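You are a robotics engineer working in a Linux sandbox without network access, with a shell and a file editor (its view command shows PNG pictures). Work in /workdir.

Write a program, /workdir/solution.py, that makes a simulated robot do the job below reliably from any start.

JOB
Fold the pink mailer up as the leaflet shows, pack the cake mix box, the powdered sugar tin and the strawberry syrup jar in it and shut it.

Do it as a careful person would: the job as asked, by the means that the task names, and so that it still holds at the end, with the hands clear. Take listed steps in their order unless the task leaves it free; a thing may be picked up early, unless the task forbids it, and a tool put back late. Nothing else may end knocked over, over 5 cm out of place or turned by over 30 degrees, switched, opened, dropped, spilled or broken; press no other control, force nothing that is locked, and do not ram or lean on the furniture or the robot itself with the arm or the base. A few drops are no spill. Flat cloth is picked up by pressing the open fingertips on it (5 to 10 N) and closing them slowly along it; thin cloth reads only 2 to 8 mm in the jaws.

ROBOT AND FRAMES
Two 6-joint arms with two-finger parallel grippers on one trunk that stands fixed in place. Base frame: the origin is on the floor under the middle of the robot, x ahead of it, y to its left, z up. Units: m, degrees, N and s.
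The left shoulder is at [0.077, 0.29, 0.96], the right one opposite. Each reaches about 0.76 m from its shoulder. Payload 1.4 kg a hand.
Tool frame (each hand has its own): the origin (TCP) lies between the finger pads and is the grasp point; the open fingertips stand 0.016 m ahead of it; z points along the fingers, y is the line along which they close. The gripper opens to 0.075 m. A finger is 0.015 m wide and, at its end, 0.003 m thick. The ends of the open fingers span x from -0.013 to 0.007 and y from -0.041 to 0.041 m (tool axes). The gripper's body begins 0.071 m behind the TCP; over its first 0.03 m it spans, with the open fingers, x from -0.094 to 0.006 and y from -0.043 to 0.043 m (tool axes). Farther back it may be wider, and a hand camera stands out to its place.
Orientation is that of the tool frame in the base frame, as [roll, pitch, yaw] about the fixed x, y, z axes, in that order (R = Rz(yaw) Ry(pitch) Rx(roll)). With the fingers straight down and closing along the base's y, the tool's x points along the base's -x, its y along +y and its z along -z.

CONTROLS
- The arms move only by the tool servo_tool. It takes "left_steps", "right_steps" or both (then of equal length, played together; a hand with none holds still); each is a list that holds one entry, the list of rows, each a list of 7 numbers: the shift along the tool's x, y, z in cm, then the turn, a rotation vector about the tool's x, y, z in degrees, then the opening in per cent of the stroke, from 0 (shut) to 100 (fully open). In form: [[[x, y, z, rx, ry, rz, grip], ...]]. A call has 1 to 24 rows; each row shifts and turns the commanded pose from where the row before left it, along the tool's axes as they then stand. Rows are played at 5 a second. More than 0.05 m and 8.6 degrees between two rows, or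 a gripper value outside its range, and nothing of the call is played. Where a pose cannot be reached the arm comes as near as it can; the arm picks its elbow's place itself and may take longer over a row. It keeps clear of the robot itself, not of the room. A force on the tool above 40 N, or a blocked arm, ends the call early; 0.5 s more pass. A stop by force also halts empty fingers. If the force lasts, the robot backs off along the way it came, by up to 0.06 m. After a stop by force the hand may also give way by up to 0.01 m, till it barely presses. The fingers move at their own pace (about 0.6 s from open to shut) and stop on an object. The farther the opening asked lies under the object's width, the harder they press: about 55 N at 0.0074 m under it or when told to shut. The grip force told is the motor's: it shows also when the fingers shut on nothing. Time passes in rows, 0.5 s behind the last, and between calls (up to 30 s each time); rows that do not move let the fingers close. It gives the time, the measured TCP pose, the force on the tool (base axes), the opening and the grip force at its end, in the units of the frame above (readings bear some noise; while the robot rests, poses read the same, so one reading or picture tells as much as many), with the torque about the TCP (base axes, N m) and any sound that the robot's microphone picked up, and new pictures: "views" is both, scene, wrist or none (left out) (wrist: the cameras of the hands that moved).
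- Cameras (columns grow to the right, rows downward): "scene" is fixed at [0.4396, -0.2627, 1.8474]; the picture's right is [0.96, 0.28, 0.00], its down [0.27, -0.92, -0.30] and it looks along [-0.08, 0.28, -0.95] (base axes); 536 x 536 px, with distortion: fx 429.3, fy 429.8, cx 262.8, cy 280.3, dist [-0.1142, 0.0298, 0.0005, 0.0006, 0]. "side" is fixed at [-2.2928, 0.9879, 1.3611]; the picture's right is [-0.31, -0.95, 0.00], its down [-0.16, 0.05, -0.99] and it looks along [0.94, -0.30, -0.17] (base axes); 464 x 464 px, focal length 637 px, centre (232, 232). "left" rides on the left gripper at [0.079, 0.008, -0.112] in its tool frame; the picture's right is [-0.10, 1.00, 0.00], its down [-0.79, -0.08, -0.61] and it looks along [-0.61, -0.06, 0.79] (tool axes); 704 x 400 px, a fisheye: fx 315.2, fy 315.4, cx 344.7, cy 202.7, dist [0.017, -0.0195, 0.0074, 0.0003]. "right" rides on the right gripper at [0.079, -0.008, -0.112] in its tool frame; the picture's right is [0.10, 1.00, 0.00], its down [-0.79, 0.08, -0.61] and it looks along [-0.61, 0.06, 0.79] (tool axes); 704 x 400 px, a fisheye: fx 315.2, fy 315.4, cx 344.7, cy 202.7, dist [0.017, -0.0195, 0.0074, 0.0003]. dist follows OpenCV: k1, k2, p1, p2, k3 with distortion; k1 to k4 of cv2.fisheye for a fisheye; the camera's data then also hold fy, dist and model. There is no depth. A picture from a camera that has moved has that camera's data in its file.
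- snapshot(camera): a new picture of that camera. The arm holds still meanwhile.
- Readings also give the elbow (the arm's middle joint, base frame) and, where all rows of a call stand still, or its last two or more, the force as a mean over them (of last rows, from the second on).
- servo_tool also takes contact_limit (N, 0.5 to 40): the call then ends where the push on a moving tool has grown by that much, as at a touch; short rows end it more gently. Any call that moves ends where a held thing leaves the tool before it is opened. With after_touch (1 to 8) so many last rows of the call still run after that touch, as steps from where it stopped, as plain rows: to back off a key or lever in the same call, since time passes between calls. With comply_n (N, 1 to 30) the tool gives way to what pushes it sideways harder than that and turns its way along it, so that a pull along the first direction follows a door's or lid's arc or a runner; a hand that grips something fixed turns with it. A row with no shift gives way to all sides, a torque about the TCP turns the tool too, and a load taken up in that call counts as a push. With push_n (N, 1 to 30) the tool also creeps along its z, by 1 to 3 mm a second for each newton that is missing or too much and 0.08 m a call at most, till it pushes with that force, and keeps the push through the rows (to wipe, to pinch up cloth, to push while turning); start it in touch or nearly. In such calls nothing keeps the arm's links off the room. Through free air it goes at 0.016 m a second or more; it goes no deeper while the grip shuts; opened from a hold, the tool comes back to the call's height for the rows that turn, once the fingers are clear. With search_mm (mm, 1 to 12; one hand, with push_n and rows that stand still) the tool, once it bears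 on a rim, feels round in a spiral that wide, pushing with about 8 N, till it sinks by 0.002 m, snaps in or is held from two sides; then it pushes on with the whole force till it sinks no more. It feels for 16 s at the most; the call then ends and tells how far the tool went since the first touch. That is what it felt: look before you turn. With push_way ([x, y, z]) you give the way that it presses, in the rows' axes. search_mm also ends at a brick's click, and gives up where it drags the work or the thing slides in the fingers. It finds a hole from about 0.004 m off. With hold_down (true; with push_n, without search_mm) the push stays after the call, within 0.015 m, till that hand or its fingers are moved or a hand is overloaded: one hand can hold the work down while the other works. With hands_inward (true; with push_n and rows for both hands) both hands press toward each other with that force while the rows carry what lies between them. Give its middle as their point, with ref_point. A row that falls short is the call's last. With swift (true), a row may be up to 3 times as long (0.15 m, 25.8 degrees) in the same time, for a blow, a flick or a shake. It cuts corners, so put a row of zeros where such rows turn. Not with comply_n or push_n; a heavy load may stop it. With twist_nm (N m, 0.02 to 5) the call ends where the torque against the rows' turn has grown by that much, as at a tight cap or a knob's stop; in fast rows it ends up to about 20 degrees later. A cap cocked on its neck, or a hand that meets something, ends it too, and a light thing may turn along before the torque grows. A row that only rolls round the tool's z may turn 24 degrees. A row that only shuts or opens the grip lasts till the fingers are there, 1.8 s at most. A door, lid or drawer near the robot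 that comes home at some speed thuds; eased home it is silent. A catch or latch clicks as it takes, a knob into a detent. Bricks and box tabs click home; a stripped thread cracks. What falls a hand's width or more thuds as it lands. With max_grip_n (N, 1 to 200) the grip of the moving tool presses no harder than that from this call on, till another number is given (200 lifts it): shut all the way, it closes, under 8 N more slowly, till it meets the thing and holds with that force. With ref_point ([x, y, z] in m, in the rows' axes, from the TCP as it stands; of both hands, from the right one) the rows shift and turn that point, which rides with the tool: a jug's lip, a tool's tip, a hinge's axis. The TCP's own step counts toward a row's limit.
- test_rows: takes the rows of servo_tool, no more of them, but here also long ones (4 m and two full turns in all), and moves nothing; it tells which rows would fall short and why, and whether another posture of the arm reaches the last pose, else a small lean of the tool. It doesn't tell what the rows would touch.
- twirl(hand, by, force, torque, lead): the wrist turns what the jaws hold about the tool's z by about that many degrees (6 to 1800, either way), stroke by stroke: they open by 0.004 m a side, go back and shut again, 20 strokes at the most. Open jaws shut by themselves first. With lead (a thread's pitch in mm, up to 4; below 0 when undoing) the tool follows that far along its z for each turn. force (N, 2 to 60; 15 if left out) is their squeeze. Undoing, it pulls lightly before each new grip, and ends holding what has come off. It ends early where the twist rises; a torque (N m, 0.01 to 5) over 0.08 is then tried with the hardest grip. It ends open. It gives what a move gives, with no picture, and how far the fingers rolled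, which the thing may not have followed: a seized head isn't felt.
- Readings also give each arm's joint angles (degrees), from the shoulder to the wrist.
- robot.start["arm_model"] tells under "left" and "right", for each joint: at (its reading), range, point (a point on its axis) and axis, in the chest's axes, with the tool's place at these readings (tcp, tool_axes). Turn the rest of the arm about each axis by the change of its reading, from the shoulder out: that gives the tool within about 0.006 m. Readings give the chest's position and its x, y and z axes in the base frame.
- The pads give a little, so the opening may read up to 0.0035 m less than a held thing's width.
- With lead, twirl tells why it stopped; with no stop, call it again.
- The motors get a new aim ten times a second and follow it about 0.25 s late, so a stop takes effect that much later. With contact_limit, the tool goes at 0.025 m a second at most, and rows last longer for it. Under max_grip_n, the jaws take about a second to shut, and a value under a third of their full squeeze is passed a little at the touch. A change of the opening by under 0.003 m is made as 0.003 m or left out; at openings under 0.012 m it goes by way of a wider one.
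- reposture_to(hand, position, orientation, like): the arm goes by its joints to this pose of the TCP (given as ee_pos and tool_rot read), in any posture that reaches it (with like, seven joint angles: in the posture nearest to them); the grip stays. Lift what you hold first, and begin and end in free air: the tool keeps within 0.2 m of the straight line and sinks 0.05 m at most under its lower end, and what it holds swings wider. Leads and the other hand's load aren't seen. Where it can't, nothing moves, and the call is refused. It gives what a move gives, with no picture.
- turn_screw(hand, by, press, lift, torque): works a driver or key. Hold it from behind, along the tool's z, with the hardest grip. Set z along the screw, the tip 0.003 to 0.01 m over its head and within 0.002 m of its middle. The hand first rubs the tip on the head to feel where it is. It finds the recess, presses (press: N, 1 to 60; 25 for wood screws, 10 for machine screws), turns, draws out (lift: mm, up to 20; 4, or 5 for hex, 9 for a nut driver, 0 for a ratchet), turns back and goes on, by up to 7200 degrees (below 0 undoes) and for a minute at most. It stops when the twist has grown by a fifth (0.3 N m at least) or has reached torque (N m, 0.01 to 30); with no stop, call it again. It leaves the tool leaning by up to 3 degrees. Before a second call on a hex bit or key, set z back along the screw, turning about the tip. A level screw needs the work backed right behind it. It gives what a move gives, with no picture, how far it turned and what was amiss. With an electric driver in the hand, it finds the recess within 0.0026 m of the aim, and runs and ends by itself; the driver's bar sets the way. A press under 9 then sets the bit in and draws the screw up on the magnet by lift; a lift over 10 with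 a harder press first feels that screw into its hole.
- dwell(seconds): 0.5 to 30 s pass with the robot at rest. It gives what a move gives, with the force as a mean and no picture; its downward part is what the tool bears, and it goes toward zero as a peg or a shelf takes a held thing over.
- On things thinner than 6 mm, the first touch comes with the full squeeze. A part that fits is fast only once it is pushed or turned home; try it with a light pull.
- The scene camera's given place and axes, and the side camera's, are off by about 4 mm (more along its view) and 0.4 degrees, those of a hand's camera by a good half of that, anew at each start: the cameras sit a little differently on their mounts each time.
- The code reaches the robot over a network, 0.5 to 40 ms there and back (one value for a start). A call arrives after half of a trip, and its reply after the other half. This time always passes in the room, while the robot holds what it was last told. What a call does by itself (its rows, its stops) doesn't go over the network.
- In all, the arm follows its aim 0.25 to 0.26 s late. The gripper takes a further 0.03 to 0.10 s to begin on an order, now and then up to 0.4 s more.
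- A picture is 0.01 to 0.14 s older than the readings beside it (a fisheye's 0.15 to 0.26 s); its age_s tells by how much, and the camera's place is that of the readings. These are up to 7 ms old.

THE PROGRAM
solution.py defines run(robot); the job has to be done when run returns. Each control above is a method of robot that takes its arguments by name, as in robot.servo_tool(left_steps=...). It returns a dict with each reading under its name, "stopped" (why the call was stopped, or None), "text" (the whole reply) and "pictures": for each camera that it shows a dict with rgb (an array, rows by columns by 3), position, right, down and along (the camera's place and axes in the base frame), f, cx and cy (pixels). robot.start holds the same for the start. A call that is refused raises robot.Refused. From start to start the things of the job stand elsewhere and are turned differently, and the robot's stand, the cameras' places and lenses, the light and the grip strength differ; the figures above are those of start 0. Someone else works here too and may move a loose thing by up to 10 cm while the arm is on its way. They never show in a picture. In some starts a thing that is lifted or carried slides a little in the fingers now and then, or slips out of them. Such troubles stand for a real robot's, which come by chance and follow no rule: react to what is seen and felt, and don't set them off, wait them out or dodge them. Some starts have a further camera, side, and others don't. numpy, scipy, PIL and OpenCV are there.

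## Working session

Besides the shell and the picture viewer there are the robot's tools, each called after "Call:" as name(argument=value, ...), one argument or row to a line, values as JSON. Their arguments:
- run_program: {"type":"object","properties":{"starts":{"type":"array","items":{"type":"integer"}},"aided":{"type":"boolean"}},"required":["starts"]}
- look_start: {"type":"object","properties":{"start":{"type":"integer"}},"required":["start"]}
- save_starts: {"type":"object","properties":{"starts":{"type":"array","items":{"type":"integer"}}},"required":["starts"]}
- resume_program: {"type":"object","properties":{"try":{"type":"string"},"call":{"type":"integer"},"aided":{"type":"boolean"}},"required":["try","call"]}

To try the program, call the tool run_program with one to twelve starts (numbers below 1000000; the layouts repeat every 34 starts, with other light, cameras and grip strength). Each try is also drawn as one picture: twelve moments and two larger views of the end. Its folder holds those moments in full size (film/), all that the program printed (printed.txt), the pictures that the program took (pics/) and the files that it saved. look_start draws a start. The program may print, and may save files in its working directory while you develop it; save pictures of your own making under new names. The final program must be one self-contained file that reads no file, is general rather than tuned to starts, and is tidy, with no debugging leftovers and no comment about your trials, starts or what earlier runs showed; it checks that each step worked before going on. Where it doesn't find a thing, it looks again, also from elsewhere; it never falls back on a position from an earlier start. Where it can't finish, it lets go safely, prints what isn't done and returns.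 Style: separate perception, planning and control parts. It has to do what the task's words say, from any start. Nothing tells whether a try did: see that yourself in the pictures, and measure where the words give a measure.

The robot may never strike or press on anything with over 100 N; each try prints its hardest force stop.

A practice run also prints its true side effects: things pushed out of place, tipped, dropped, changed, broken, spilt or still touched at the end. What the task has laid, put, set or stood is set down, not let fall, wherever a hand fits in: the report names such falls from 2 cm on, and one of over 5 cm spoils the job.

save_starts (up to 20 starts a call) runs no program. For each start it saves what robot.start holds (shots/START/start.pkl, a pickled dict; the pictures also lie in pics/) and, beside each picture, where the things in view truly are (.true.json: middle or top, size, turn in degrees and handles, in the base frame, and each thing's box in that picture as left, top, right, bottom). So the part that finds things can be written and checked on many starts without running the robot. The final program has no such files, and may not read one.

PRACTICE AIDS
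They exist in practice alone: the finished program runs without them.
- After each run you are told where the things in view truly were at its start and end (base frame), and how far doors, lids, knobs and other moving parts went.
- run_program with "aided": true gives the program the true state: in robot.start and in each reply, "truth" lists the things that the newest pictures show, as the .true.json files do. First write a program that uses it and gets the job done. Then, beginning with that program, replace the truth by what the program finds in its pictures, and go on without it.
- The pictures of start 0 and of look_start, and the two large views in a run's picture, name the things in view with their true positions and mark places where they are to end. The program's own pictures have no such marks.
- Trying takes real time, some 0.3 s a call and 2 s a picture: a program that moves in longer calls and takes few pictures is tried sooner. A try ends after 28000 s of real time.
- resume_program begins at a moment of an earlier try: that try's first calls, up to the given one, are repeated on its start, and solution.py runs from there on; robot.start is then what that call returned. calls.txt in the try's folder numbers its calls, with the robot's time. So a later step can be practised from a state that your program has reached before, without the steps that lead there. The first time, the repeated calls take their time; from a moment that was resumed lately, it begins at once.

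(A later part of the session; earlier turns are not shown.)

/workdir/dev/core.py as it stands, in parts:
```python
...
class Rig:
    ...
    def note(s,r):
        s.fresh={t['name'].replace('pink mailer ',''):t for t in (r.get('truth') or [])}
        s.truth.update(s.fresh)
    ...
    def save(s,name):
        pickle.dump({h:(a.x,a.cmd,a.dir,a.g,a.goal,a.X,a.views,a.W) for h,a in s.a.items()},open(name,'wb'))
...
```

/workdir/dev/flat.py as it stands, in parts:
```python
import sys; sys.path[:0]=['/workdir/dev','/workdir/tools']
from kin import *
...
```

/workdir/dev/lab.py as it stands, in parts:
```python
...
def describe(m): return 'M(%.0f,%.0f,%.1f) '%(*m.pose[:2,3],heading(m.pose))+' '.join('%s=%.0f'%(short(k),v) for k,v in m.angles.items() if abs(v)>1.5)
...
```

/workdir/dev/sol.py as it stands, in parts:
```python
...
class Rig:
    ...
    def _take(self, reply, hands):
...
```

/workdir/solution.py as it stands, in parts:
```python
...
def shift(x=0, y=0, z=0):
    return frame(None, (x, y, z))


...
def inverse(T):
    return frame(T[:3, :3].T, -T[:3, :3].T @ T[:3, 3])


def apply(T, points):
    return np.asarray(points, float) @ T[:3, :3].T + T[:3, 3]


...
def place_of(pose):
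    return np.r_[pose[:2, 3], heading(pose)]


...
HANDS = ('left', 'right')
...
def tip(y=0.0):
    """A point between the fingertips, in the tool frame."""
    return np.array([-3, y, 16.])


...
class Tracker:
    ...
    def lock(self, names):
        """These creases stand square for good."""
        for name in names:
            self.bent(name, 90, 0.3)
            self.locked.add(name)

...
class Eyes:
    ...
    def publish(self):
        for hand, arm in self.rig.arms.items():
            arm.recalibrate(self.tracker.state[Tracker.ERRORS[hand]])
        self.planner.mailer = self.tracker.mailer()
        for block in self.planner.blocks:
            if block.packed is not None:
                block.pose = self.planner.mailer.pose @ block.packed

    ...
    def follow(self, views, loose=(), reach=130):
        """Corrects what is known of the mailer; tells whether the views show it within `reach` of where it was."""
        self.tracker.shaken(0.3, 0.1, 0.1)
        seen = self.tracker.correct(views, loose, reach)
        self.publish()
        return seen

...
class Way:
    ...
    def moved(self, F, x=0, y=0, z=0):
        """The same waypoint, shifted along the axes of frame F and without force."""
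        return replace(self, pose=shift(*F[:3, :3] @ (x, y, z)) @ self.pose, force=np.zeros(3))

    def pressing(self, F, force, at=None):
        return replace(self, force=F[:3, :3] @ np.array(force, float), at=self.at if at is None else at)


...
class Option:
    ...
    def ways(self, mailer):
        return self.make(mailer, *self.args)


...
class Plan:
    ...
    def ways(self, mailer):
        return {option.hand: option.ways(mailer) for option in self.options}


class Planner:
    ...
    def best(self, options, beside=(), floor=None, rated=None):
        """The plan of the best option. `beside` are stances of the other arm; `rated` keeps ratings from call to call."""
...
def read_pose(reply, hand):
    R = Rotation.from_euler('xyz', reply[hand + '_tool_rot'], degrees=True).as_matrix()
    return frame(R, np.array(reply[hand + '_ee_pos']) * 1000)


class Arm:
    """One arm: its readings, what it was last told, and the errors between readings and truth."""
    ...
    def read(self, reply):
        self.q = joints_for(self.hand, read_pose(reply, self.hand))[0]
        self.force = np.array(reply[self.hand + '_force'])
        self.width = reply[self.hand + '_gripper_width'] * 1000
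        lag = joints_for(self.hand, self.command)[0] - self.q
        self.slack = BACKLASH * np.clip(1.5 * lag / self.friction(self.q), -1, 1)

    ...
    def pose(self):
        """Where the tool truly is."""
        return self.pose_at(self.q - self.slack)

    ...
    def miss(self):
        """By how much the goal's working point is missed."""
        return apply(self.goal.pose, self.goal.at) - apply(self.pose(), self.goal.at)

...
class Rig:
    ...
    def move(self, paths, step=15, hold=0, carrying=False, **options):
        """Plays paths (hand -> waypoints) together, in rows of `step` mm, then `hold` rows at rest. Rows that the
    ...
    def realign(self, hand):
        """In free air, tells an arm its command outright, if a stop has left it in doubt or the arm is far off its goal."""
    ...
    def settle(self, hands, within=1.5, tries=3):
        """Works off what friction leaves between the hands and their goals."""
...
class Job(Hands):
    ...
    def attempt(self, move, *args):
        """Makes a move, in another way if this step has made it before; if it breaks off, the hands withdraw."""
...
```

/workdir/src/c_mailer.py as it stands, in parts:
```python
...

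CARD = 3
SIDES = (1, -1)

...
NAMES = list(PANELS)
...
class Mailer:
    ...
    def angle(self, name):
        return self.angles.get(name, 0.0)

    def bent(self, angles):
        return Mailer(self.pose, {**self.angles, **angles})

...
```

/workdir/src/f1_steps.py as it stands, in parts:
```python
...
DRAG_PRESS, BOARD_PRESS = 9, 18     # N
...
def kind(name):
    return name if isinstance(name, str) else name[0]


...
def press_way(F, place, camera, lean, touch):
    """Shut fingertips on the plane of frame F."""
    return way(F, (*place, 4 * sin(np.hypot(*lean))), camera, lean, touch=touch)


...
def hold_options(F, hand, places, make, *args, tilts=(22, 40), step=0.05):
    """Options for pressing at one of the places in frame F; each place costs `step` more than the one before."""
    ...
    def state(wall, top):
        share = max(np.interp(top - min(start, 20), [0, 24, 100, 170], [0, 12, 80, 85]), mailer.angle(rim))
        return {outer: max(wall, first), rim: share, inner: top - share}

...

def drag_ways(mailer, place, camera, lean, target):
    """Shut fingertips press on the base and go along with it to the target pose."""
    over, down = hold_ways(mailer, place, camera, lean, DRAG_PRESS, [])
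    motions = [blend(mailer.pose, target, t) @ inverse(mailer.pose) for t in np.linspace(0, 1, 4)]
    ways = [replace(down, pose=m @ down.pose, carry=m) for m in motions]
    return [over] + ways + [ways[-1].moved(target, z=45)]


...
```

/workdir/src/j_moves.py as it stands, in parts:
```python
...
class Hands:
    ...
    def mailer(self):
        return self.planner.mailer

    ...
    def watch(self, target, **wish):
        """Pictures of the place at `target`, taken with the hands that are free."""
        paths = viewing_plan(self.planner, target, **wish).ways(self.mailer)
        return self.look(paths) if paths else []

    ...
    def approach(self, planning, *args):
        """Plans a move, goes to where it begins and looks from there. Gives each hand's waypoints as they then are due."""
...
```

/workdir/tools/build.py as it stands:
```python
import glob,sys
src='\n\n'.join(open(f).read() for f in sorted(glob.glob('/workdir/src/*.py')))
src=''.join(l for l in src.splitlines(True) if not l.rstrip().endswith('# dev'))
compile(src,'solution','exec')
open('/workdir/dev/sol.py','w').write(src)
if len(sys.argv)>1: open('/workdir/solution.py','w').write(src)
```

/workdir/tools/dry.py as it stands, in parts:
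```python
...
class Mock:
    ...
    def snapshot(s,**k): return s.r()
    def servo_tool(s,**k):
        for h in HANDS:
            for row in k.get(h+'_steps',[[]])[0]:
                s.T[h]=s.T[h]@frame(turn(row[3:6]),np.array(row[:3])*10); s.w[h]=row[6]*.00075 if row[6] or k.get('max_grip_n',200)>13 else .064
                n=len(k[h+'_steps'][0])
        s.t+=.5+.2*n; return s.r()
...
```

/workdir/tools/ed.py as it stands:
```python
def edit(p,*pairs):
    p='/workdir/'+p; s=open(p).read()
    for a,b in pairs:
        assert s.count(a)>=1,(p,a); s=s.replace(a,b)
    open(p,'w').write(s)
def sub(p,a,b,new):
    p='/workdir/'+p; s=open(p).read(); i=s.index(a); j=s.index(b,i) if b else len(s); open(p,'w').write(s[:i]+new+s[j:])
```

```bash
cd /workdir; sed -n 1,84p src/f1_steps.py; for d in runs/096_start*; do grep -A4 -h "  tuck" $d/log.txt | tail -4 | grep -v tuck | head -3 | cut -c1-150; done
```

```text
# ---------------------------------------------------------------------------------------------
# Planning: the moves of each step
# ---------------------------------------------------------------------------------------------

CREASE_MOMENT = {'front': 300, 'back ear': 90, 'inner': 170, 'wing': 100, 'lid': 270, 'flap': 250}     # N mm
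LIFTED = 5          # from this angle on, a finger gets under a panel's edge
LEAST = {'inner': 9, 'front': 85, 'back ear': 81, 'front ear': 81, 'wing': 86}     # the angles at which panels must come to rest
WALL_LEAN = 34
HEEL = np.array([6., 0, -71])      # where the gripper's body meets a rim, in the tool frame
DRAG_PRESS, BOARD_PRESS = 9, 18     # N
PRESS_RADIUS = 66   # how far from its crease the front wall is pressed down
FLAP_GRIP = 43      # how far from its crease the flap is pushed


def kind(name):
    return name if isinstance(name, str) else name[0]


def viewing_ways(_, target, toward, pitch, roll, far):
    """A pose from which the camera has the target in the part of its picture that the fingers leave free."""
    R = rz(toward) @ ry(-pitch) @ rx(roll) @ DOWN
    return [Way(frame(R, target - R @ (far * np.array([-sin(25), 0, cos(25)]) + CAMERA)), OPEN, room=35)]


def viewing_options(hand, target, swing=0, pitch=8, roll=0, far=340):
    """Poses round the wished one; `swing` turns the line of sight from the arm's own direction to the other side."""
    side = SIDES[HANDS.index(hand)]
    toward = np.degrees(np.arctan2(*(target - MOUNT[hand])[1::-1]))
    return [Option(0.008 * abs(a) + 0.012 * abs(b) + 0.003 * abs(c), hand, viewing_ways, target, toward - side * (swing + a), pitch + b, side * roll, far + c)
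            for a, b, c in product((0, 20, -20, 40, -40), (0, 10, -10, 22, -22), (0, 50, -40, 100))]


def viewing_plan(planner, target, spread=30, **wish):
    """Both hands, or the one that is free, look at the target, each at a point `spread` to its own side."""
    left, right = (viewing_options(hand, target + (0, side * spread, 0), **wish) for hand, side in zip(HANDS, SIDES))
    plan = Plan(0) if planner.keeper else planner.supposing(floor=0).best_pair(left, right)
    return plan if plan.options else planner.best(left + right)


def pinch_lift_ways(mailer, name, along, camera, lean, top):
    """Open jaws across a flat panel: hover, set down, and roll about the inner tip to `top` degrees."""
    E, length = mailer.crease(name), PANELS[name].length
    inner = -1 if camera == 0 else 1
    width = min(OPEN, length + 5)
    pivot = E @ shift(along, width - length - (3.5 if name == 'front' else 7), CARD)
    down = way(pivot, (0, 0, 6 * abs(sin(lean))), camera, (lean, -2), width, inner, touch=(name,))
    rolled = [replace(down, pose=pivot @ frame(rx(-a)) @ inverse(pivot) @ down.pose, angles={name: a}) for a in (0, top / 2, top)]
    return [down.moved(E, z=45), down] + [w.pressing(E, (0, 0, -n)) for w, n in zip(rolled, (20, 20, 14))]


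def pinch_lift_plan(planner, name):
    places, tops = {'inner': (0, 20, -20), 'front': (30, -30, 60, -60), 'back ear': (0,)}[kind(name)], (50, 40, 32)
    return planner.best([Option(0.004 * abs(lean) + 0.65 * (abs(lean) > 15) + 0.015 * (tops[0] - top) + 0.02 * k, hand, pinch_lift_ways, name, along, camera, lean, top)
                         for hand, camera, lean, top, (k, along) in product(HANDS, (0, 180), (0, 8, -8, 15, -15, 24, -24), tops, enumerate(places))])


def scoop_ways(mailer, name, along, camera, lean, last):
    """The inner face of one finger comes down outside a lifted panel's edge and folds it to `last` degrees."""
    E, length, first = mailer.crease(name), PANELS[name].length, mailer.angle(name)
    outer = 1 if camera == 0 else -1
    force = CREASE_MOMENT[kind(name)] / length
    ways = []
    for a in np.linspace(first, last, 9):
        radius = length - np.interp(a, [10, 60, 90], [1, 10, 15])
        behind = a - np.interp(a, [10, 25, 60, 90], [5, 10, 4, 1.5])
        w = way(E, (along, -radius * cos(behind), CARD / 2 + radius * sin(behind)), camera,
                (lean, -np.interp(a, [10, 60, 120, 160], [15, 15, 5, 0])), np.interp(a, [10, 60, 90], [45, 35, 24]),
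                outer, angles={name: a}, touch=(name,))
        inward, onward = np.interp(a, [10, 50, 80], [1.2, .8, 0]) * force, (a > first) * np.interp(a, [130, 150], [0.9, 2 if name == 'front' else 1]) * force
        ways.append(w.pressing(E, (0, inward * cos(a) + onward * sin(a), onward * cos(a) - inward * sin(a))))
    return [ways[0].moved(E, y=-13, z=50), ways[0].moved(E, y=-13)] + ways


def press_way(F, place, camera, lean, touch):
    """Shut fingertips on the plane of frame F."""
    return way(F, (*place, 4 * sin(np.hypot(*lean))), camera, lean, touch=touch)


def hold_ways(mailer, place, camera, lean, press, states):
    """Shut fingertips that press on the card while the creases pass through `states`."""
    down = press_way(mailer.pose @ shift(z=CARD), place, camera, lean, ('base', ('outer', 1), ('outer', -1)))
    return [down.moved(mailer.pose, z=45), down.pressing(mailer.pose, (0, 0, -press))] + [replace(down, angles=s) for s in states]


   117  li+18 fl-19 l.wi-9 | 
1161 s: done with shutting the lid, shut
== 17 put_board_back[] t=1161 call 1108 cpu 291
   130  r.wi-4 | 
1143 s: done with shutting the lid, carry, shut
== 17 put_board_back[] t=1143 call 1180 cpu 246
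   132  li-11 fl+3 l.wi+4 | 
1073 s: done with shutting the lid, shut
== 17 put_board_back[] t=1073 call 1076 cpu 235
   126  li+19 fl-21 r.wi-3 l.wi-4 | 
1056 s: done with shutting the lid, shut
== 17 put_board_back[] t=1056 call 1120 cpu 172
   109  li+23 fl-19 l.wi-4 | 
1004 s: done with shutting the lid, shut
== 17 put_board_back[] t=1004 call 1039 cpu 208
   100  li+27 fl-23 l.wi+3 | 
899 s: done with shutting the lid, shut
== 17 put_board_back[] t=899 call 872 cpu 193
   117  li+26 fl-26 l.wi+5 | 
980 s: done with shutting the lid, shut
== 17 put_board_back[] t=980 call 990 cpu 216
   142  li+54 fl-29 r.wi-10 l.wi+5 | 
1166 s: done with shutting the lid, shut
== 17 put_board_back[] t=1166 call 1194 cpu 289
892 s: done with shutting the lid, shut
== 17 put_board_back[] t=892 call 907 cpu 211
892 s: done with putting the board back
   100  li+22 fl-22 | 
896 s: done with shutting the lid, shut
== 17 put_board_back[] t=896 call 920 cpu 189
   136  li+16 fl-18 r.wi-3 l.wi-18 | 
1078 s: done with shutting the lid, shut
== 17 put_board_back[] t=1078 call 1172 cpu 178
   111  li-10 l.wi+5 | 
905 s: done with shutting the lid, shut
== 17 put_board_back[] t=905 call 946 cpu 173
```

```bash
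cd /workdir; grep -n "^class Tracker" src/d_perception.py; sed -n '/^class Tracker/,/^def find_block/p' src/d_perception.py | head -230
```

```text
249:class Tracker:
class Tracker:
    """Keeps the mailer's place, its creases' angles and the errors of both arms in one estimate with a
    covariance, and corrects it by the edges that the hands' cameras show."""

    ERRORS = {hand: slice(len(NAMES) + 2 + 15 * k, len(NAMES) + 17 + 15 * k) for k, hand in enumerate(HANDS)}
    NUDGE = np.r_[.1, .1, .02, [.1] * (len(NAMES) - 1), ARM_DOUBT / 200, ARM_DOUBT / 200]

    def __init__(self):
        self.state = np.r_[350, 0, -90, np.zeros(len(NAMES) + 29)]
        self.cov = np.diag(np.r_[20, 20, 4, [.3] * (len(NAMES) - 1), ARM_DOUBT, ARM_DOUBT] ** 2)
        self.random = np.random.default_rng(0)
        self.locked = set()     # creases that can no longer move

    def mailer(self, state=None):
        state = self.state if state is None else state
        return Mailer(frame(rz(state[2]), (*state[:2], TABLE)), dict(zip(NAMES[1:], state[3:])))

    def camera(self, view, state=None):
        return view.camera((self.state if state is None else state)[self.ERRORS[view.arm.hand]])

    def outline(self, view, panels=None, state=None):
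        return Outline(view, self.mailer(state), self.camera(view, state), panels)

    def shaken(self, shift_by, turn_by, bend_by=0.0, pose=None):
        """Allows for the mailer having been pushed, to about `pose` if that is given."""
        if pose is not None:
            self.state[:3] = *pose[:2, 3], heading(pose)
        doubt = np.r_[shift_by, shift_by, turn_by, [bend_by * (name not in self.locked) for name in NAMES[1:]]]
        self.cov[np.diag_indices(len(doubt))] += doubt ** 2

    def bent(self, name, angle, doubt):
        """Forgets what was known of a crease, and expects it at this angle."""
        k = 2 + NAMES.index(name)
        self.cov[k] = self.cov[:, k] = 0
        self.state[k], self.cov[k, k] = angle, doubt ** 2

    def lock(self, names):
        """These creases stand square for good."""
        for name in names:
            self.bent(name, 90, 0.3)
            self.locked.add(name)

    def anchor(self):
        """Ties the room's frame to the left arm's foot, so that it cannot drift from under what was found in it."""
        k = np.array([0, 6, 7])
        ties = self.ERRORS['left'].start + k
        self.cov -= self.cov[:, ties] @ np.linalg.solve(self.cov[np.ix_(ties, ties)] + np.diag(ARM_DRIFT[k] ** 2), self.cov[ties])

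    def fit(self, views, guess, prior, cov):
        """The state and covariance that the views lead to from a prior, searched from `guess`."""
        state, information = guess.copy(), 0
        for widest, tries, reach in ((1, 8, 50), (0.5, 3, 25), (0.15, 0, 10), (0.03, 0, 6)):
            outlines = [o for o in (self.outline(view, None, state) for view in views) if len(o.at)]
            if not outlines:
                break
            nudged = [(s, self.mailer(s)) for s in state + np.diag(self.NUDGE)]
            slopes = np.hstack([[((o.pixels(mailer, self.camera(o.view, s)) - o.at) * o.normal).sum(1) for s, mailer in nudged]
                                for o in outlines]).T / self.NUDGE
            offsets, strengths = map(np.vstack, zip(*[o.candidates(reach) for o in outlines]))
            noise = np.hypot(0.7, 0.5 / np.concatenate([o.pixel for o in outlines]))
            starts = [(0 * state, widest), (0 * state, widest / 3)]
            starts += [(widest * change, widest / 2) for change in self.random.multivariate_normal(0 * state, cov, tries)]
            change, information = match_edges(slopes, offsets, strengths, noise, cov, prior - state, starts)
            state += change
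        cov = np.linalg.inv(np.linalg.inv(cov) + information)
        return state, (cov + cov.T) / 2

    def correct(self, views, loose=(), reach=130, spin=35):
        """Takes in what the views show, and tells whether the mailer was made out in them. The `loose`
        creases may stand at any angle; if need be, the mailer is sought up to `reach` and `spin` away."""
        for view in views:
            k = np.arange(len(self.cov))[self.ERRORS[view.arm.hand]]
            self.cov[k, k] += ARM_DRIFT ** 2
        results = []
        for attempt in range(7):
            prior, cov = self.state.copy(), self.cov.copy()
            guess = self.random.multivariate_normal(prior, cov * (attempt > 0))
            if attempt % 2:
                guess = prior = self.search(views[attempt // 2:][:1] or views, reach, spin)
                cov[:3, :3] += np.diag([25, 25, 6]) ** 2
            state, after = self.fit(views, guess, prior, cov)
            for name in [*loose, *self.doubtful(views, state)]:
                k, angle = 2 + NAMES.index(name), self.scan(views, name, state)
                found, due = self.support(views, family(name), np.r_[state[:k], angle, state[k + 1:]])
                if abs(angle - state[k]) > 5 and (name in loose or found > max(0.7 * due, self.support(views, family(name), state)[0] + 8)):
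                    state[k] = prior[k] = angle
                    cov[k, k] += 4 ** 2
                    state, after = self.fit(views, state, prior, cov)
            found, due = np.transpose([self.support([view], None, state) for view in views])
            found = found * (np.linalg.norm(state[:2] - self.state[:2]) < 1.4 * reach)
            results.append(((found - 0.55 * due).sum() - 10 * (attempt % 2), ((found + 8) / (due + 8)).min(), found.sum(), state, after))
            _, share, count, state, after = max(results, key=lambda r: r[0])
            if count > 40 and share > (0.85 if attempt < 2 else 0.75):
                break
        if count > 30 and share > 0.62:
            self.state, self.cov = state, after
            return True
        return False

    def support(self, views, panels=None, state=None):
        """How many points of these panels' rims show where they should, and how many should."""
        found = np.concatenate([self.outline(view, panels, state).found() for view in views])
        return found.sum(), len(found)

    def doubtful(self, views, state):
        """The creases whose panels do not show where they should, while most of the mailer does."""
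        outlines = [self.outline(view, None, state) for view in views]
        panel, found = np.concatenate([o.panel for o in outlines]), np.concatenate([o.found() for o in outlines])
        return [name for k, name in enumerate(NAMES) if k and name not in self.locked and (panel == k).sum() >= 10 and
                found[panel == k].mean() < 0.45 < found.mean()]

    def scan(self, views, name, state):
        """The angle of a crease at which most of its panels' edges show, all else being as in `state`.
        Edges that other panels account for tell nothing."""
        k, panels, angles = 2 + NAMES.index(name), family(name), np.arange(-80, 181, 3.)
        scores = -0.12 * np.minimum(np.abs(angles - self.state[k]), 25) - 0.02 * np.abs(angles - self.state[k])
        for view in views:
            frames, camera = np.array(list(self.mailer(state).frames().values())), self.camera(view, state)
            others = view.project(apply(inverse(camera), rim_points(frames)[~np.isin(RIM_PANEL, panels)]))
            for i, angle in enumerate(angles):
                outline = self.outline(view, panels, np.r_[state[:k], angle, state[k + 1:]])
                found = outline.found()
                scores[i] += 0.6 * (cdist(outline.at[found], others).min(1) > 6).sum() - 0.4 * (~found).sum()
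        return angles[np.argmax(scores)]

    def search(self, views, reach, spin):
        """The state in which the mailer best covers what is pink, up to `reach` and `spin` from where it was."""
        mailer = self.mailer()
        frames = np.array(list(mailer.frames().values()))
        grid = np.array(list(product(range(-300, 301, 24), range(-180, 381, 24), [0])), float)
        card = np.vstack([apply(F, grid[outside(grid, lines) < -4]) for F, lines in zip(frames, EDGES)])
        table = apply(mailer.pose, grid)
        table = table[cdist(table, card).min(1) < 60]
        marks = []
        for view in views:
            bare = np.isinf(cast(frames, self.camera(view)[:3, 3], table).min(0))
            signs = np.r_[np.ones(len(card)), -np.ones(bare.sum()) * 0.7]
            marks.append((apply(inverse(mailer.pose), np.vstack([card, table[bare]])), signs,
                          cv2.blur((2 * view.pink - 1) * view.free, (7, 7))))

        def scores(places):
            total = 0
            for view, (points, signs, image) in zip(views, marks):
                total = total + read_map(image, view.project(carried(inverse(self.camera(view)) @ poses_of(places, TABLE), points))) @ signs
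            return total

        places = self.state[:3] + self.random.uniform(-1, 1, (int(8 * reach + 25 * spin), 3)) * (reach, reach, spin)
        return np.r_[climb(scores, places, np.outer((25, 15, 8, 4), (1, 1, 0.3)), self.random), self.state[3:]]


# ---------------------------------------------------------------------------------------------
# Perception: the goods, their board and the leaflet
# ---------------------------------------------------------------------------------------------

def marks_of(block):
    """What a thing looks like: (colour, weight, points, their normals), in its own frame."""
    x, y, height = block.size
    top = np.array(list(product(np.linspace(-.4, .4, 5) * x, np.linspace(-.4, .4, 7) * y, [height])))
    top = top[outside(top, block.edges) < -4]
    rim, normals = block.ring(height)
    around, up = rim + 8 * normals, np.array([[0, 0, 1.]])

    def sides(*heights, axes=(0, 1)):
        chosen = np.abs(normals[:, axes]).any(1)
        return np.vstack([block.ring(z)[0][chosen] for z in heights]), np.vstack([normals[chosen]] * len(heights))

    def printed(xs, ys):
        return apply(SHEET, list(product(xs, ys, [0]))), SHEET[None, :3, 2]

    return {'leaflet': [('pink', 1.3, *printed(np.add.outer((-135, 0, 135), (-35, 0, 35)).ravel(), (42, 68))),
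                        ('pink', 1, *printed((-135, 0, 135), (135, 155, 230))),
                        ('pink', -1.5, *printed((-290, -250, -205, -68, 68, 205, 250, 290), (40, 70, 145, 230))),
                        ('pink', -1.5, *printed(range(-180, 181, 45), (-45, -15, 8, 103)))],
            'board': [('wood', 1.4, top, up), ('wood', 1, rim - 8 * normals, up), ('wood', -1.2, around, up)],
            'tin': [('white', 0.5, top, up), ('blue', 0.4, rim - 1.5 * normals, up), ('white', -0.2, around, up), ('blue', 2, *sides(6, 14, 22))],
            'jar': [('gold', 1, top, up), ('gold', -0.8, rim + 6 * normals, unit(up - normals)), ('red', 0.7, *sides(29)), ('gold', -1, *sides(5, 20))],
            'cake': [('cream', 1, top[top[:, 0] < 12], up), ('red', 0.6, top[top[:, 0] > 12], up),
                     ('cream', -0.5, around, up), ('cream', -0.3, top[top[:, 0] > 14], up), ('red', 0.5, *sides(6, 22, axes=[0]))]}[block.name]


def find_block(block, view, reach, spin, random, rise=0):
```

```bash
cd /workdir; cat > /tmp/e1.py <<'E'
import sys; sys.path.insert(0,'/workdir/tools')
from ed import *
edit('src/f1_steps.py',("def drag_ways(mailer, place,", '''def home_ways(mailer, place, camera, lean):
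    """Shut fingertips come down on the lid, whose flap is in behind the front wall, and press it home."""
    top = mailer.pose @ shift(z=BOX_HEIGHT)
    down = replace(press_way(top, place, camera, lean, ('lid', 'flap', ('wing', 1), ('wing', -1))), angles={'lid': 90, 'flap': 90})
    return [down.moved(top, z=70), down.moved(top, z=8), down.pressing(top, (0, 0, -4)), down.pressing(top, (0, 0, -LID_PRESS))]


def home_plan(planner):
    return planner.best([o for hand in HANDS for o in hold_options(planner.mailer.pose, hand, [(0, -38), (30, -38), (-30, -38)], home_ways)])


def drag_ways(mailer, place,'''),
("DRAG_PRESS, BOARD_PRESS = 9, 18     # N","DRAG_PRESS, BOARD_PRESS, LID_PRESS = 9, 18, 16      # N"))
edit('src/c_mailer.py',("CARD = 3\n","CARD, BOX_HEIGHT = 3, 74\n"))
s=open('/workdir/src/j_moves.py').read()
s+='''
    def press_home(self):
        """Presses the lid down as far as it goes; tells whether that is as far as the walls' tops."""
        (hand, ways), = self.approach(home_plan).items()
        self.move({hand: ways[1:2]}, step=10)
        self.rig.settle([hand], 3)
        self.note('over', self.mailer.pose, hand, truth=1)  # dev
        self.move({hand: ways[2:3]}, step=6, hold=2)  # dev
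        self.note('light', self.mailer.pose, hand, truth=1)  # dev
        self.move({hand: ways[2:]}, step=6, hold=5)
        self.note('home', self.mailer.pose, hand, truth=1)  # dev
        home = self.arms[hand].miss()[2] > -7
        self.move({hand: ways[2::-1]}, step=12)
        self.note('off', self.mailer.pose, hand, truth=1)  # dev
        return home
'''
open('/workdir/src/j_moves.py','w').write(s)
E
python3 /tmp/e1.py
cat > dev/pre_lid.py <<'E'
r=s.robot
def tell(tag):
    r.snapshot(camera='scene'); l=r.last
    print(tag,'%.1f'%l['t'],'lid %.1f flap %.1f'%(r.m.angle('lid'),r.m.angle('flap')),describe(r.m)[:22],[ (h,vec(apply(inverse(r.m.pose)@read_pose(l,h),tip(28*k)))) for h in HANDS for k in (1,-1)],l['left_force'],l['right_force'])
tell('start')
l=r.last
hand=min(HANDS,key=lambda h:np.linalg.norm(read_pose(l,h)[:3,3]-r.m.pose[:3,3]))
r.snapshot(camera=hand)
for dz in (4,4,4,4,6,10,20,30):
    R=read_pose(r.last,hand)[:3,:3]; d=R.T@np.array([0,0,dz/10.])
    rep=r.servo_tool(**{hand+'_steps':[[[*map(float,d),0,0,0,r.last[hand+'_gripper_width']/0.075*100]]]})
    tell('up%d'%dz)
r.dwell(seconds=5); tell('later')
s.rig.reply=r.dwell(seconds=.5)
for h in HANDS:
    s.arms[h]=Arm(h,s.rig.reply); s.arms[h].astray=True
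tr=s.eyes.tracker; tr.state[:3]=place_of(r.m.pose); tr.cov[:3,:3]=np.diag([3,3,1])**2
for n in NAMES[1:]: tr.bent(n,90,1)
tr.lock([n for n in NAMES[1:] if kind(n) not in('lid','flap','wing','back')])
tr.bent('lid',r.m.angle('lid'),1); tr.bent('flap',r.m.angle('flap'),1)
s.eyes.publish()
for h in HANDS: s.rig.realign(h)
for sw,p,ro,far in ((0,8,0,340),(30,-10,12,290),(-35,15,-15,290),(0,8,0,340)):
    v=s.watch(apply(s.mailer.pose,(0,0,70)),swing=sw,pitch=p,roll=ro,far=far); s.eyes.follow(v); print([x.tag for x in v])
s.k=16; s.save()
print('home?',s.attempt(s.press_home)); tell('pressed')
r.dwell(seconds=10); tell('later')
for sw,p,ro,far in ((0,8,0,340),(30,-10,12,290),(-35,15,-15,290)):
    v=s.watch(apply(s.mailer.pose,(0,0,70)),swing=sw,pitch=p,roll=ro,far=far); s.eyes.follow(v); print([x.tag for x in v])
tell('end')
raise SystemExit
E
python3 tools/build.py; tools/exp "pre='exec(open(\"/workdir/dev/pre_lid.py\").read(),dict(globals(),s=s))'"; cat solution.py; tail -22 runs/097_start304/calls.txt | grep servo
```

```text
import os; os.environ['OMP_NUM_THREADS']=os.environ['OPENBLAS_NUM_THREADS']='1'
import sys; sys.path.insert(0,'/workdir/dev')
from lab import *
def run(robot): Lab(robot,pre='exec(open("/workdir/dev/pre_lid.py").read(),dict(globals(),s=s))').play()
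921 1000.5 s servo_tool
923 1001.9 s servo_tool
925 1004.4 s servo_tool
927 1006.8 s servo_tool
929 1008.4 s servo_tool
931 1009.7 s servo_tool
933 1011.3 s servo_tool
935 1014.9 s servo_tool
937 1018.4 s servo_tool
941 1035.2 s servo_tool
```

Call:
resume_program(
  try="097_start301",
  call=892,
  aided=true,
)

```text
start 301: the program ran to its end; ended at 985 s after 70 calls; force stops 0; side effects: none; picture: runs/098_start301/film.png
truly, at the start (base frame, m): pink mailer middle [0.373, -0.021, 0.741], turned -95.0 degrees; cake mix box middle [0.547, -0.507, 0.766], turned -116.0 degrees; pink mailer inside top [0.377, -0.021, 0.743], turned -95.0 degrees; powdered sugar tin middle [0.475, -0.45, 0.766], turned -131.0 degrees; strawberry syrup jar middle [0.388, -0.436, 0.773], turned -119.0 degrees; pink mailer front wall middle [0.271, -0.012, 0.741], turned to 0.0 degrees (shut 90.0, open 0.0); pink mailer right front ear middle [0.261, -0.147, 0.741], turned to -0.0 degrees (shut 90.0, open 0.0); pink mailer left front ear middle [0.283, 0.122, 0.741], turned to -0.0 degrees (shut 90.0, open 0.0); pink mailer right outer wall middle [0.361, -0.166, 0.741], turned to 0.0 degrees (shut 90.0, open 0.0); pink mailer right wall top middle [0.358, -0.205, 0.741], turned to 0.0 degrees (shut 90.0, open 0.0); pink mailer left outer wall middle [0.385, 0.123, 0.741], turned to 0.0 degrees (shut 90.0, open 0.0); pink mailer back wall middle [0.476, -0.03, 0.741], turned to -0.0 degrees (shut 90.0, open 0.0); pink mailer right inner wall middle [0.355, -0.244, 0.741], turned to 0.0 degrees (shut 90.0, open 0.0); pink mailer left wall top middle [0.389, 0.163, 0.741], turned to 0.0 degrees (shut 90.0, open 0.0); pink mailer right back ear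 middle [0.463, -0.164, 0.741], turned to 0.0 degrees (shut 90.0, open 0.0); pink mailer left back ear middle [0.486, 0.105, 0.741], turned to 0.0 degrees (shut 90.0, open 0.0)
truly, at the end (base frame, m): pink mailer middle [0.377, 0.087, 0.741], turned -89.0 degrees; cake mix box middle [0.379, 0.12, 0.757], turned 1.0 degrees; pink mailer inside top [0.381, 0.087, 0.743], turned -89.0 degrees; powdered sugar tin middle [0.405, 0.061, 0.757], turned -30.0 degrees; strawberry syrup jar middle [0.354, 0.049, 0.764], turned -165.0 degrees; pink mailer right wall top middle [0.379, -0.018, 0.815], turned to 77.9 degrees (shut 90.0, open 0.0); pink mailer left wall top middle [0.376, 0.192, 0.814], turned to 93.6 degrees (shut 90.0, open 0.0); pink mailer right front ear middle [0.342, -0.019, 0.777], turned to 89.6 degrees (shut 90.0, open 0.0); pink mailer lid middle [0.378, 0.087, 0.812], turned to 91.0 degrees (shut 90.0, open 0.0); pink mailer right lid wing middle [0.38, -0.01, 0.785], turned to 89.8 degrees (shut 90.0, open 0.0); pink mailer right inner wall middle [0.379, -0.015, 0.78], turned to 101.4 degrees (shut 90.0, open 0.0); pink mailer front wall middle [0.311, 0.086, 0.778], turned to 89.3 degrees (shut 90.0, open 0.0); pink mailer tuck flap middle [0.314, 0.086, 0.777], turned to 88.7 degrees (shut 90.0, open 0.0); pink mailer right outer wall middle [0.379, -0.022, 0.778], turned to 89.7 degrees (shut 90.0, open 0.0); pink mailer left front ear middle [0.339, 0.191, 0.777], turned to 89.6 degrees (shut 90.0, open 0.0); pink mailer left lid wing middle [0.376, 0.184, 0.785], turned to 90.7 degrees (shut 90.0, open 0.0)
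truly, parts that move: pink mailer front wall turns from 90 (shut) to 0 (open) degrees: 0 at the start, 0 to 153.3 on the way, 89.3 at the end; pink mailer right front ear turns from 90 (shut) to 0 (open) degrees: -0 at the start, -39 to 171.8 on the way, 89.6 at the end; pink mailer left front ear turns from 90 (shut) to 0 (open) degrees: -0 at the start, -39 to 172 on the way, 89.6 at the end; pink mailer right outer wall turns from 90 (shut) to 0 (open) degrees: 0 at the start, -0.1 to 90.4 on the way, 89.7 at the end; pink mailer right wall top turns from 90 (shut) to 0 (open) degrees: 0 at the start, -0.2 to 80.3 on the way, 77.9 at the end; pink mailer left outer wall turns from 90 (shut) to 0 (open) degrees: 0 at the start, 0 to 90.4 on the way, 89.6 at the end; pink mailer back wall turns from 90 (shut) to 0 (open) degrees: -0 at the start, -0 to 92 on the way, 91 at the end; pink mailer right inner wall turns from 90 (shut) to 0 (open) degrees: 0 at the start, 0 to 125.8 on the way, 101.4 at the end
```

```bash
cd /workdir; cat runs/098_start301/log.txt | cut -c1-260
```

```text
start 923.6 lid 91.1 flap 88.5 M(385,81,-89.9) fr=89  [('left', '(-6,-36,77)'), ('left', '(-6,-89,61)'), ('right', '(455,-134,243)'), ('right', '(508,-152,240)')] [-0.5, 0.4, 13.9] [-1.9, -0.3, -1.3]
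up4 924.4 lid 91.1 flap 88.5 M(385,81,-89.9) fr=89  [('left', '(-6,-36,78)'), ('left', '(-6,-89,62)'), ('right', '(455,-134,243)'), ('right', '(508,-152,240)')] [-0.1, -0.9, 14.6] [-0.4, 1.7, -1.2]
up4 925.1 lid 91.1 flap 88.5 M(385,81,-89.9) fr=89  [('left', '(-6,-36,78)'), ('left', '(-7,-90,62)'), ('right', '(456,-134,243)'), ('right', '(508,-152,240)')] [0.3, -1.6, 13.1] [-1.5, 0.8, -0.3]
up4 925.9 lid 91.1 flap 88.6 M(385,81,-89.9) fr=89  [('left', '(-7,-36,78)'), ('left', '(-7,-89,62)'), ('right', '(456,-134,243)'), ('right', '(508,-152,240)')] [0.1, -2.2, 9.6] [-1.3, 0.3, -0.6]
up4 926.6 lid 91.0 flap 88.6 M(385,81,-89.9) fr=89  [('left', '(-7,-36,78)'), ('left', '(-7,-90,62)'), ('right', '(456,-134,243)'), ('right', '(508,-152,240)')] [2.3, -1.9, 6.1] [-0.9, 1.0, -0.4]
up6 927.3 lid 91.0 flap 88.7 M(385,81,-89.9) fr=89  [('left', '(-8,-38,79)'), ('left', '(-9,-92,64)'), ('right', '(456,-134,243)'), ('right', '(508,-152,240)')] [2.7, -2.3, 4.5] [-1.3, 0.8, -1.3]
up10 928.0 lid 91.0 flap 88.7 M(378,86,-89.1) fr=89  [('left', '(-10,-40,78)'), ('left', '(-12,-94,66)'), ('right', '(459,-132,243)'), ('right', '(512,-151,240)')] [1.2, -0.8, 4.0] [-0.4, 0.2, -0.9]
up20 928.8 lid 91.0 flap 88.7 M(377,87,-89.2) fr=89  [('left', '(-27,-62,79)'), ('left', '(-29,-118,72)'), ('right', '(460,-131,243)'), ('right', '(513,-150,240)')] [-0.4, 0.0, -1.0] [-0.4, 1.5, -0.9]
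up30 929.5 lid 91.0 flap 88.7 M(377,87,-89.3) fr=89  [('left', '(-24,-59,113)'), ('left', '(-25,-115,106)'), ('right', '(460,-131,243)'), ('right', '(513,-149,240)')] [-0.1, 0.2, 1.5] [-0.9, 0.1, 0.3]
later 935.0 lid 91.0 flap 88.7 M(377,87,-89.3) fr=89  [('left', '(-28,-63,114)'), ('left', '(-30,-119,107)'), ('right', '(460,-130,243)'), ('right', '(513,-149,240)')] [0.0, -0.9, -1.1] [-1.7, 0.4, -0.7]
REALIGN left True (0,0)
REALIGN right True (0,0)
   001  d(0,-1,0) r.baea+90 | M(377,87,-89) fr=89 ba=91 li=91 fl=89 r.frea=90 r.ou=90 r.ri=78 r.in=101 r.wi=90 l.frea=90 l.baea=90 l.ou=90 l.ri=94 l.in=86 l.wi=91
['001l', '002r']
   003  r.baea+90 | 
['003l', '004r']
   005  r.baea+90 | 
['005l', '006r']
   007  r.baea+90 | 
['007l', '008r']
 -37  homeL 1.00 (0,-38,82) cam-125 lean(0,0)
   009  r.baea+90 | 
     over  L e(1,-1,0) F(0,1,1) w0.0 g41 | 
     light  L e(3,-1,1) F(1,1,7) w0.0 g41 | 
     home  L e(3,-1,-1) F(-2,0,18) w0.0 g41 | 
     off  L e(1,0,0) F(0,0,-1) w0.0 g41 | 
home? True
pressed 963.8 lid 91.0 flap 88.7 M(377,87,-89.1) fr=89  [('left', '(-7,-24,145)'), ('left', '(39,-57,145)'), ('right', '(452,-130,245)'), ('right', '(505,-146,245)')] [0.4, 0.2, -1.2] [-0.9, 0.3, -1.1]
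later 974.3 lid 91.0 flap 88.7 M(377,87,-89.1) fr=89  [('left', '(-7,-25,147)'), ('left', '(38,-58,147)'), ('right', '(452,-129,246)'), ('right', '(506,-146,245)')] [0.3, 0.2, -0.8] [-1.0, 0.8, -0.1]
   010  r.baea+90 | 
['010l', '011r']
   012  r.baea+90 | 
['012l', '013r']
   014  r.baea+90 | 
['014l', '015r']
end 984.8 lid 91.0 flap 88.7 M(377,87,-89.1) fr=89  [('left', '(-76,-71,186)'), ('left', '(-22,-72,201)'), ('right', '(68,-92,170)'), ('right', '(118,-71,159)')] [1.4, -0.8, 0.7] [0.8, 0.2, 0.9]
END t=985 M(377,87,-89.1) fr=89 fl=89 li=91 l.frea=90 l.ri=94 l.wi=91 l.in=86 l.ou=90 l.baea=90 ba=91 r.frea=90 r.ri=78 r.wi=90 r.in=101 r.ou=90
```

```bash
cd /workdir; python3 - <<'E'
s=open('dev/pre_lid.py').read()
s=s.replace("for dz in (4,4,4,4,6,10,20,30):","for dz in ():").replace("r.dwell(seconds=5); tell('later')","for _ in range(3): r.dwell(seconds=4); tell('later')")
s=s.replace("r.dwell(seconds=10); tell('later')","for _ in range(2): r.dwell(seconds=30); tell('later')")
open('dev/pre_lid.py','w').write(s)
E
```

```text
(no output)
```

Call:
resume_program(
  try="097_start301",
  call=894,
  aided=true,
)

```text
start 301: the program ran to its end; ended at 1043 s after 62 calls; force stops 0; side effects: none; picture: runs/099_start301/film.png
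truly, at the start (base frame, m): pink mailer middle [0.373, -0.021, 0.741], turned -95.0 degrees; cake mix box middle [0.547, -0.507, 0.766], turned -116.0 degrees; pink mailer inside top [0.377, -0.021, 0.743], turned -95.0 degrees; powdered sugar tin middle [0.475, -0.45, 0.766], turned -131.0 degrees; strawberry syrup jar middle [0.388, -0.436, 0.773], turned -119.0 degrees; pink mailer front wall middle [0.271, -0.012, 0.741], turned to 0.0 degrees (shut 90.0, open 0.0); pink mailer right front ear middle [0.261, -0.147, 0.741], turned to -0.0 degrees (shut 90.0, open 0.0); pink mailer left front ear middle [0.283, 0.122, 0.741], turned to -0.0 degrees (shut 90.0, open 0.0); pink mailer right outer wall middle [0.361, -0.166, 0.741], turned to 0.0 degrees (shut 90.0, open 0.0); pink mailer right wall top middle [0.358, -0.205, 0.741], turned to 0.0 degrees (shut 90.0, open 0.0); pink mailer left outer wall middle [0.385, 0.123, 0.741], turned to 0.0 degrees (shut 90.0, open 0.0); pink mailer back wall middle [0.476, -0.03, 0.741], turned to -0.0 degrees (shut 90.0, open 0.0); pink mailer right inner wall middle [0.355, -0.244, 0.741], turned to 0.0 degrees (shut 90.0, open 0.0); pink mailer left wall top middle [0.389, 0.163, 0.741], turned to 0.0 degrees (shut 90.0, open 0.0); pink mailer right back ear middle [0.463, -0.164, 0.741], turned to 0.0 degrees (shut 90.0, open 0.0); pink mailer left back ear middle [0.486, 0.105, 0.741], turned to 0.0 degrees (shut 90.0, open 0.0)
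truly, at the end (base frame, m): pink mailer middle [0.385, 0.081, 0.741], turned -90.0 degrees; pink mailer right wall top middle [0.385, -0.024, 0.815], turned to 77.9 degrees (shut 90.0, open 0.0); pink mailer left wall top middle [0.385, 0.186, 0.814], turned to 93.6 degrees (shut 90.0, open 0.0); pink mailer right front ear middle [0.349, -0.025, 0.777], turned to 89.6 degrees (shut 90.0, open 0.0); pink mailer lid middle [0.385, 0.081, 0.815], turned to 88.5 degrees (shut 90.0, open 0.0); pink mailer right lid wing middle [0.385, -0.016, 0.788], turned to 89.8 degrees (shut 90.0, open 0.0); pink mailer tuck flap middle [0.321, 0.081, 0.783], turned to 91.2 degrees (shut 90.0, open 0.0); pink mailer right inner wall middle [0.385, -0.021, 0.78], turned to 101.4 degrees (shut 90.0, open 0.0); pink mailer front wall middle [0.318, 0.081, 0.778], turned to 89.4 degrees (shut 90.0, open 0.0); pink mailer right outer wall middle [0.385, -0.028, 0.778], turned to 89.7 degrees (shut 90.0, open 0.0); pink mailer left lid wing middle [0.384, 0.177, 0.788], turned to 90.7 degrees (shut 90.0, open 0.0); pink mailer left inner wall middle [0.385, 0.182, 0.778], turned to 85.8 degrees (shut 90.0, open 0.0); pink mailer left outer wall middle [0.385, 0.189, 0.778], turned to 89.6 degrees (shut 90.0, open 0.0); pink mailer back wall middle [0.451, 0.081, 0.778], turned to 90.9 degrees (shut 90.0, open 0.0)
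truly, parts that move: pink mailer front wall turns from 90 (shut) to 0 (open) degrees: 0 at the start, 0 to 89.4 on the way, 89.4 at the end; pink mailer right front ear turns from 90 (shut) to 0 (open) degrees: -0 at the start, -0 to 89.6 on the way, 89.6 at the end; pink mailer left front ear turns from 90 (shut) to 0 (open) degrees: -0 at the start, -0 to 89.6 on the way, 89.6 at the end; pink mailer right outer wall turns from 90 (shut) to 0 (open) degrees: 0 at the start, 0 to 89.7 on the way, 89.7 at the end; pink mailer right wall top turns from 90 (shut) to 0 (open) degrees: 0 at the start, 0 to 77.9 on the way, 77.9 at the end; pink mailer left outer wall turns from 90 (shut) to 0 (open) degrees: 0 at the start, 0 to 89.6 on the way, 89.6 at the end; pink mailer back wall turns from 90 (shut) to 0 (open) degrees: -0 at the start, -0 to 91 on the way, 90.9 at the end; pink mailer right inner wall turns from 90 (shut) to 0 (open) degrees: 0 at the start, 0 to 101.4 on the way, 101.4 at the end
```

```bash
cd /workdir; cat runs/099_start301/log.txt | cut -c1-200
```

```text
start 927.2 lid 81.4 flap 97.1 M(385,81,-90.0) fl=97  [('left', '(-4,-74,206)'), ('left', '(-3,-128,189)'), ('right', '(456,-133,243)'), ('right', '(509,-151,240)')] [0.3, 1.2, -1.8] [-1.9, -0.3, -1.3
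later 931.7 lid 81.4 flap 97.1 M(385,81,-90.0) fl=97  [('left', '(-5,-76,205)'), ('left', '(-5,-130,190)'), ('right', '(456,-133,243)'), ('right', '(509,-151,240)')] [0.7, -0.3, -0.8] [-1.5, 0.5, -0.7
later 936.2 lid 81.4 flap 97.1 M(385,81,-90.0) fl=97  [('left', '(-5,-76,206)'), ('left', '(-4,-130,190)'), ('right', '(456,-133,243)'), ('right', '(509,-151,240)')] [0.7, 0.5, -0.3] [-1.0, 0.6, -0.9]
later 940.8 lid 81.4 flap 97.1 M(385,81,-90.0) fl=97  [('left', '(-5,-76,207)'), ('left', '(-4,-129,191)'), ('right', '(456,-132,243)'), ('right', '(509,-150,240)')] [0.2, 0.0, -0.6] [-1.3, 0.5, -0.2]
REALIGN left True (0,0)
REALIGN right True (0,0)
   001  d(0,0,1) r.baea+90 l.baea+90 | M(385,81,-90) fr=89 ba=91 li=81 fl=97 r.frea=90 r.ou=90 r.ri=78 r.in=101 r.wi=90 l.frea=90 l.ou=90 l.ri=94 l.in=86 l.wi=91
['001l', '002r']
   003  r.baea+90 l.baea+90 | 
['003l', '004r']
   005  r.baea+90 l.baea+90 | 
['005l', '006r']
   007  r.baea+90 l.baea+90 | 
['007l', '008r']
 -25  homeL 1.00 (0,-38,82) cam-125 lean(0,0)
   009  r.baea+90 l.baea+90 | 
     over  L e(0,-3,0) F(1,-1,3) w0.0 g41 | li=88 fl=92
     light  L e(0,-3,1) F(-1,-1,8) w0.0 g41 | li=91 fl=88
     home  L e(0,-4,0) F(-2,0,18) w0.0 g41 | 
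     off  L e(1,1,-1) F(0,0,-1) w0.0 g41 | li=88 fl=91
home? True
pressed 970.6 lid 88.5 flap 91.2 M(385,81,-90.0) fl=91  [('left', '(-8,-22,143)'), ('left', '(38,-54,143)'), ('right', '(446,-129,246)'), ('right', '(500,-145,245)')] [-0.4, 0.3, -0.9] [-1.4, 0.7, -0.
later 1001.1 lid 88.5 flap 91.2 M(385,81,-90.0) fl=91  [('left', '(-7,-22,147)'), ('left', '(38,-54,147)'), ('right', '(447,-128,246)'), ('right', '(501,-143,246)')] [0.6, 0.5, -0.7] [0.2, 0.6, -0.5]
later 1031.6 lid 88.5 flap 91.2 M(385,81,-90.0) fl=91  [('left', '(-7,-21,150)'), ('left', '(39,-53,150)'), ('right', '(448,-127,247)'), ('right', '(502,-143,246)')] [0.5, -1.1, -0.1] [-0.4, -0.2, -0.
   010  li-7 fl+6 r.baea+90 l.baea+90 | 
['010l', '011r']
   012  li-7 fl+6 r.baea+90 l.baea+90 | 
['012l', '013r']
   014  li-7 fl+6 r.baea+90 l.baea+90 | 
['014l', '015r']
end 1042.3 lid 88.5 flap 91.2 M(385,81,-90.0) fl=91  [('left', '(-75,-71,184)'), ('left', '(-22,-72,199)'), ('right', '(69,-91,169)'), ('right', '(120,-71,158)')] [1.3, -0.1, -0.4] [0.0, 0.1, 1.4]
END t=1042 M(385,81,-90.0) fl=91 li=88 fr=89 l.ri=94 l.wi=91 l.frea=90 r.ri=78 l.in=86 l.ou=90 r.in=101 r.ou=90 ba=91 r.frea=90 r.wi=90
```

```bash
cd /workdir; python3 - <<'E'
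s=open('dev/pre_lid.py').read()
head=s[:s.index("for sw,p,ro,far in")].replace("for _ in range(3): r.dwell(seconds=4); tell('later')\n","")
head=head.replace(""",describe(r.m)[:22],[ (h,vec(apply(inverse(r.m.pose)@read_pose(l,h),tip(28*k)))) for h in HANDS for k in (1,-1)],l['left_force'],l['right_force'])""",""",'back %.1f front %.1f'%(r.m.angle('back'),r.m.angle('front')),vec(apply(inverse(r.m.pose)@s.arms['left'].pose(),tip())),l['left_force'])""")
open('dev/pre_head.py','w').write(head)
open('dev/pre_lid.py','w').write(head+'''
s.eyes.follow(s.watch(apply(s.mailer.pose,(0,0,70))))
(hand,ways),=s.approach(home_plan).items(); M=s.mailer.pose; down=ways[2]
def press(wait):
    s.move({hand:[down.moved(M,z=25),down.moved(M,z=8),down.pressing(M,(0,0,-4)),down.pressing(M,(0,0,-16))]},step=6,hold=3)
    if wait: s.rig._take(r.dwell(seconds=wait),())
    tell('pressed %d'%wait)
def slow():
    for f in (12,9,6,4,3,2,1,0):
        s.move({hand:[down.pressing(M,(0,0,-f))]},hold=1); tell('  f%d'%f)
    for z in (1,2,3,4,5,6,8,10,14):
        s.move({hand:[down.moved(M,z=z)]},hold=1); tell('  z%d'%z)
    s.move({hand:[down.moved(M,z=35)]}); tell('slow')
def quick():
    s.move({hand:[down.moved(M),down.moved(M,z=45)]},step=15); tell('quick')
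press(0); slow()
press(0); quick()
press(0); quick()
press(15); quick()
press(0); quick()
press(30); quick()
raise SystemExit
''')
E
```

```text
(no output)
```

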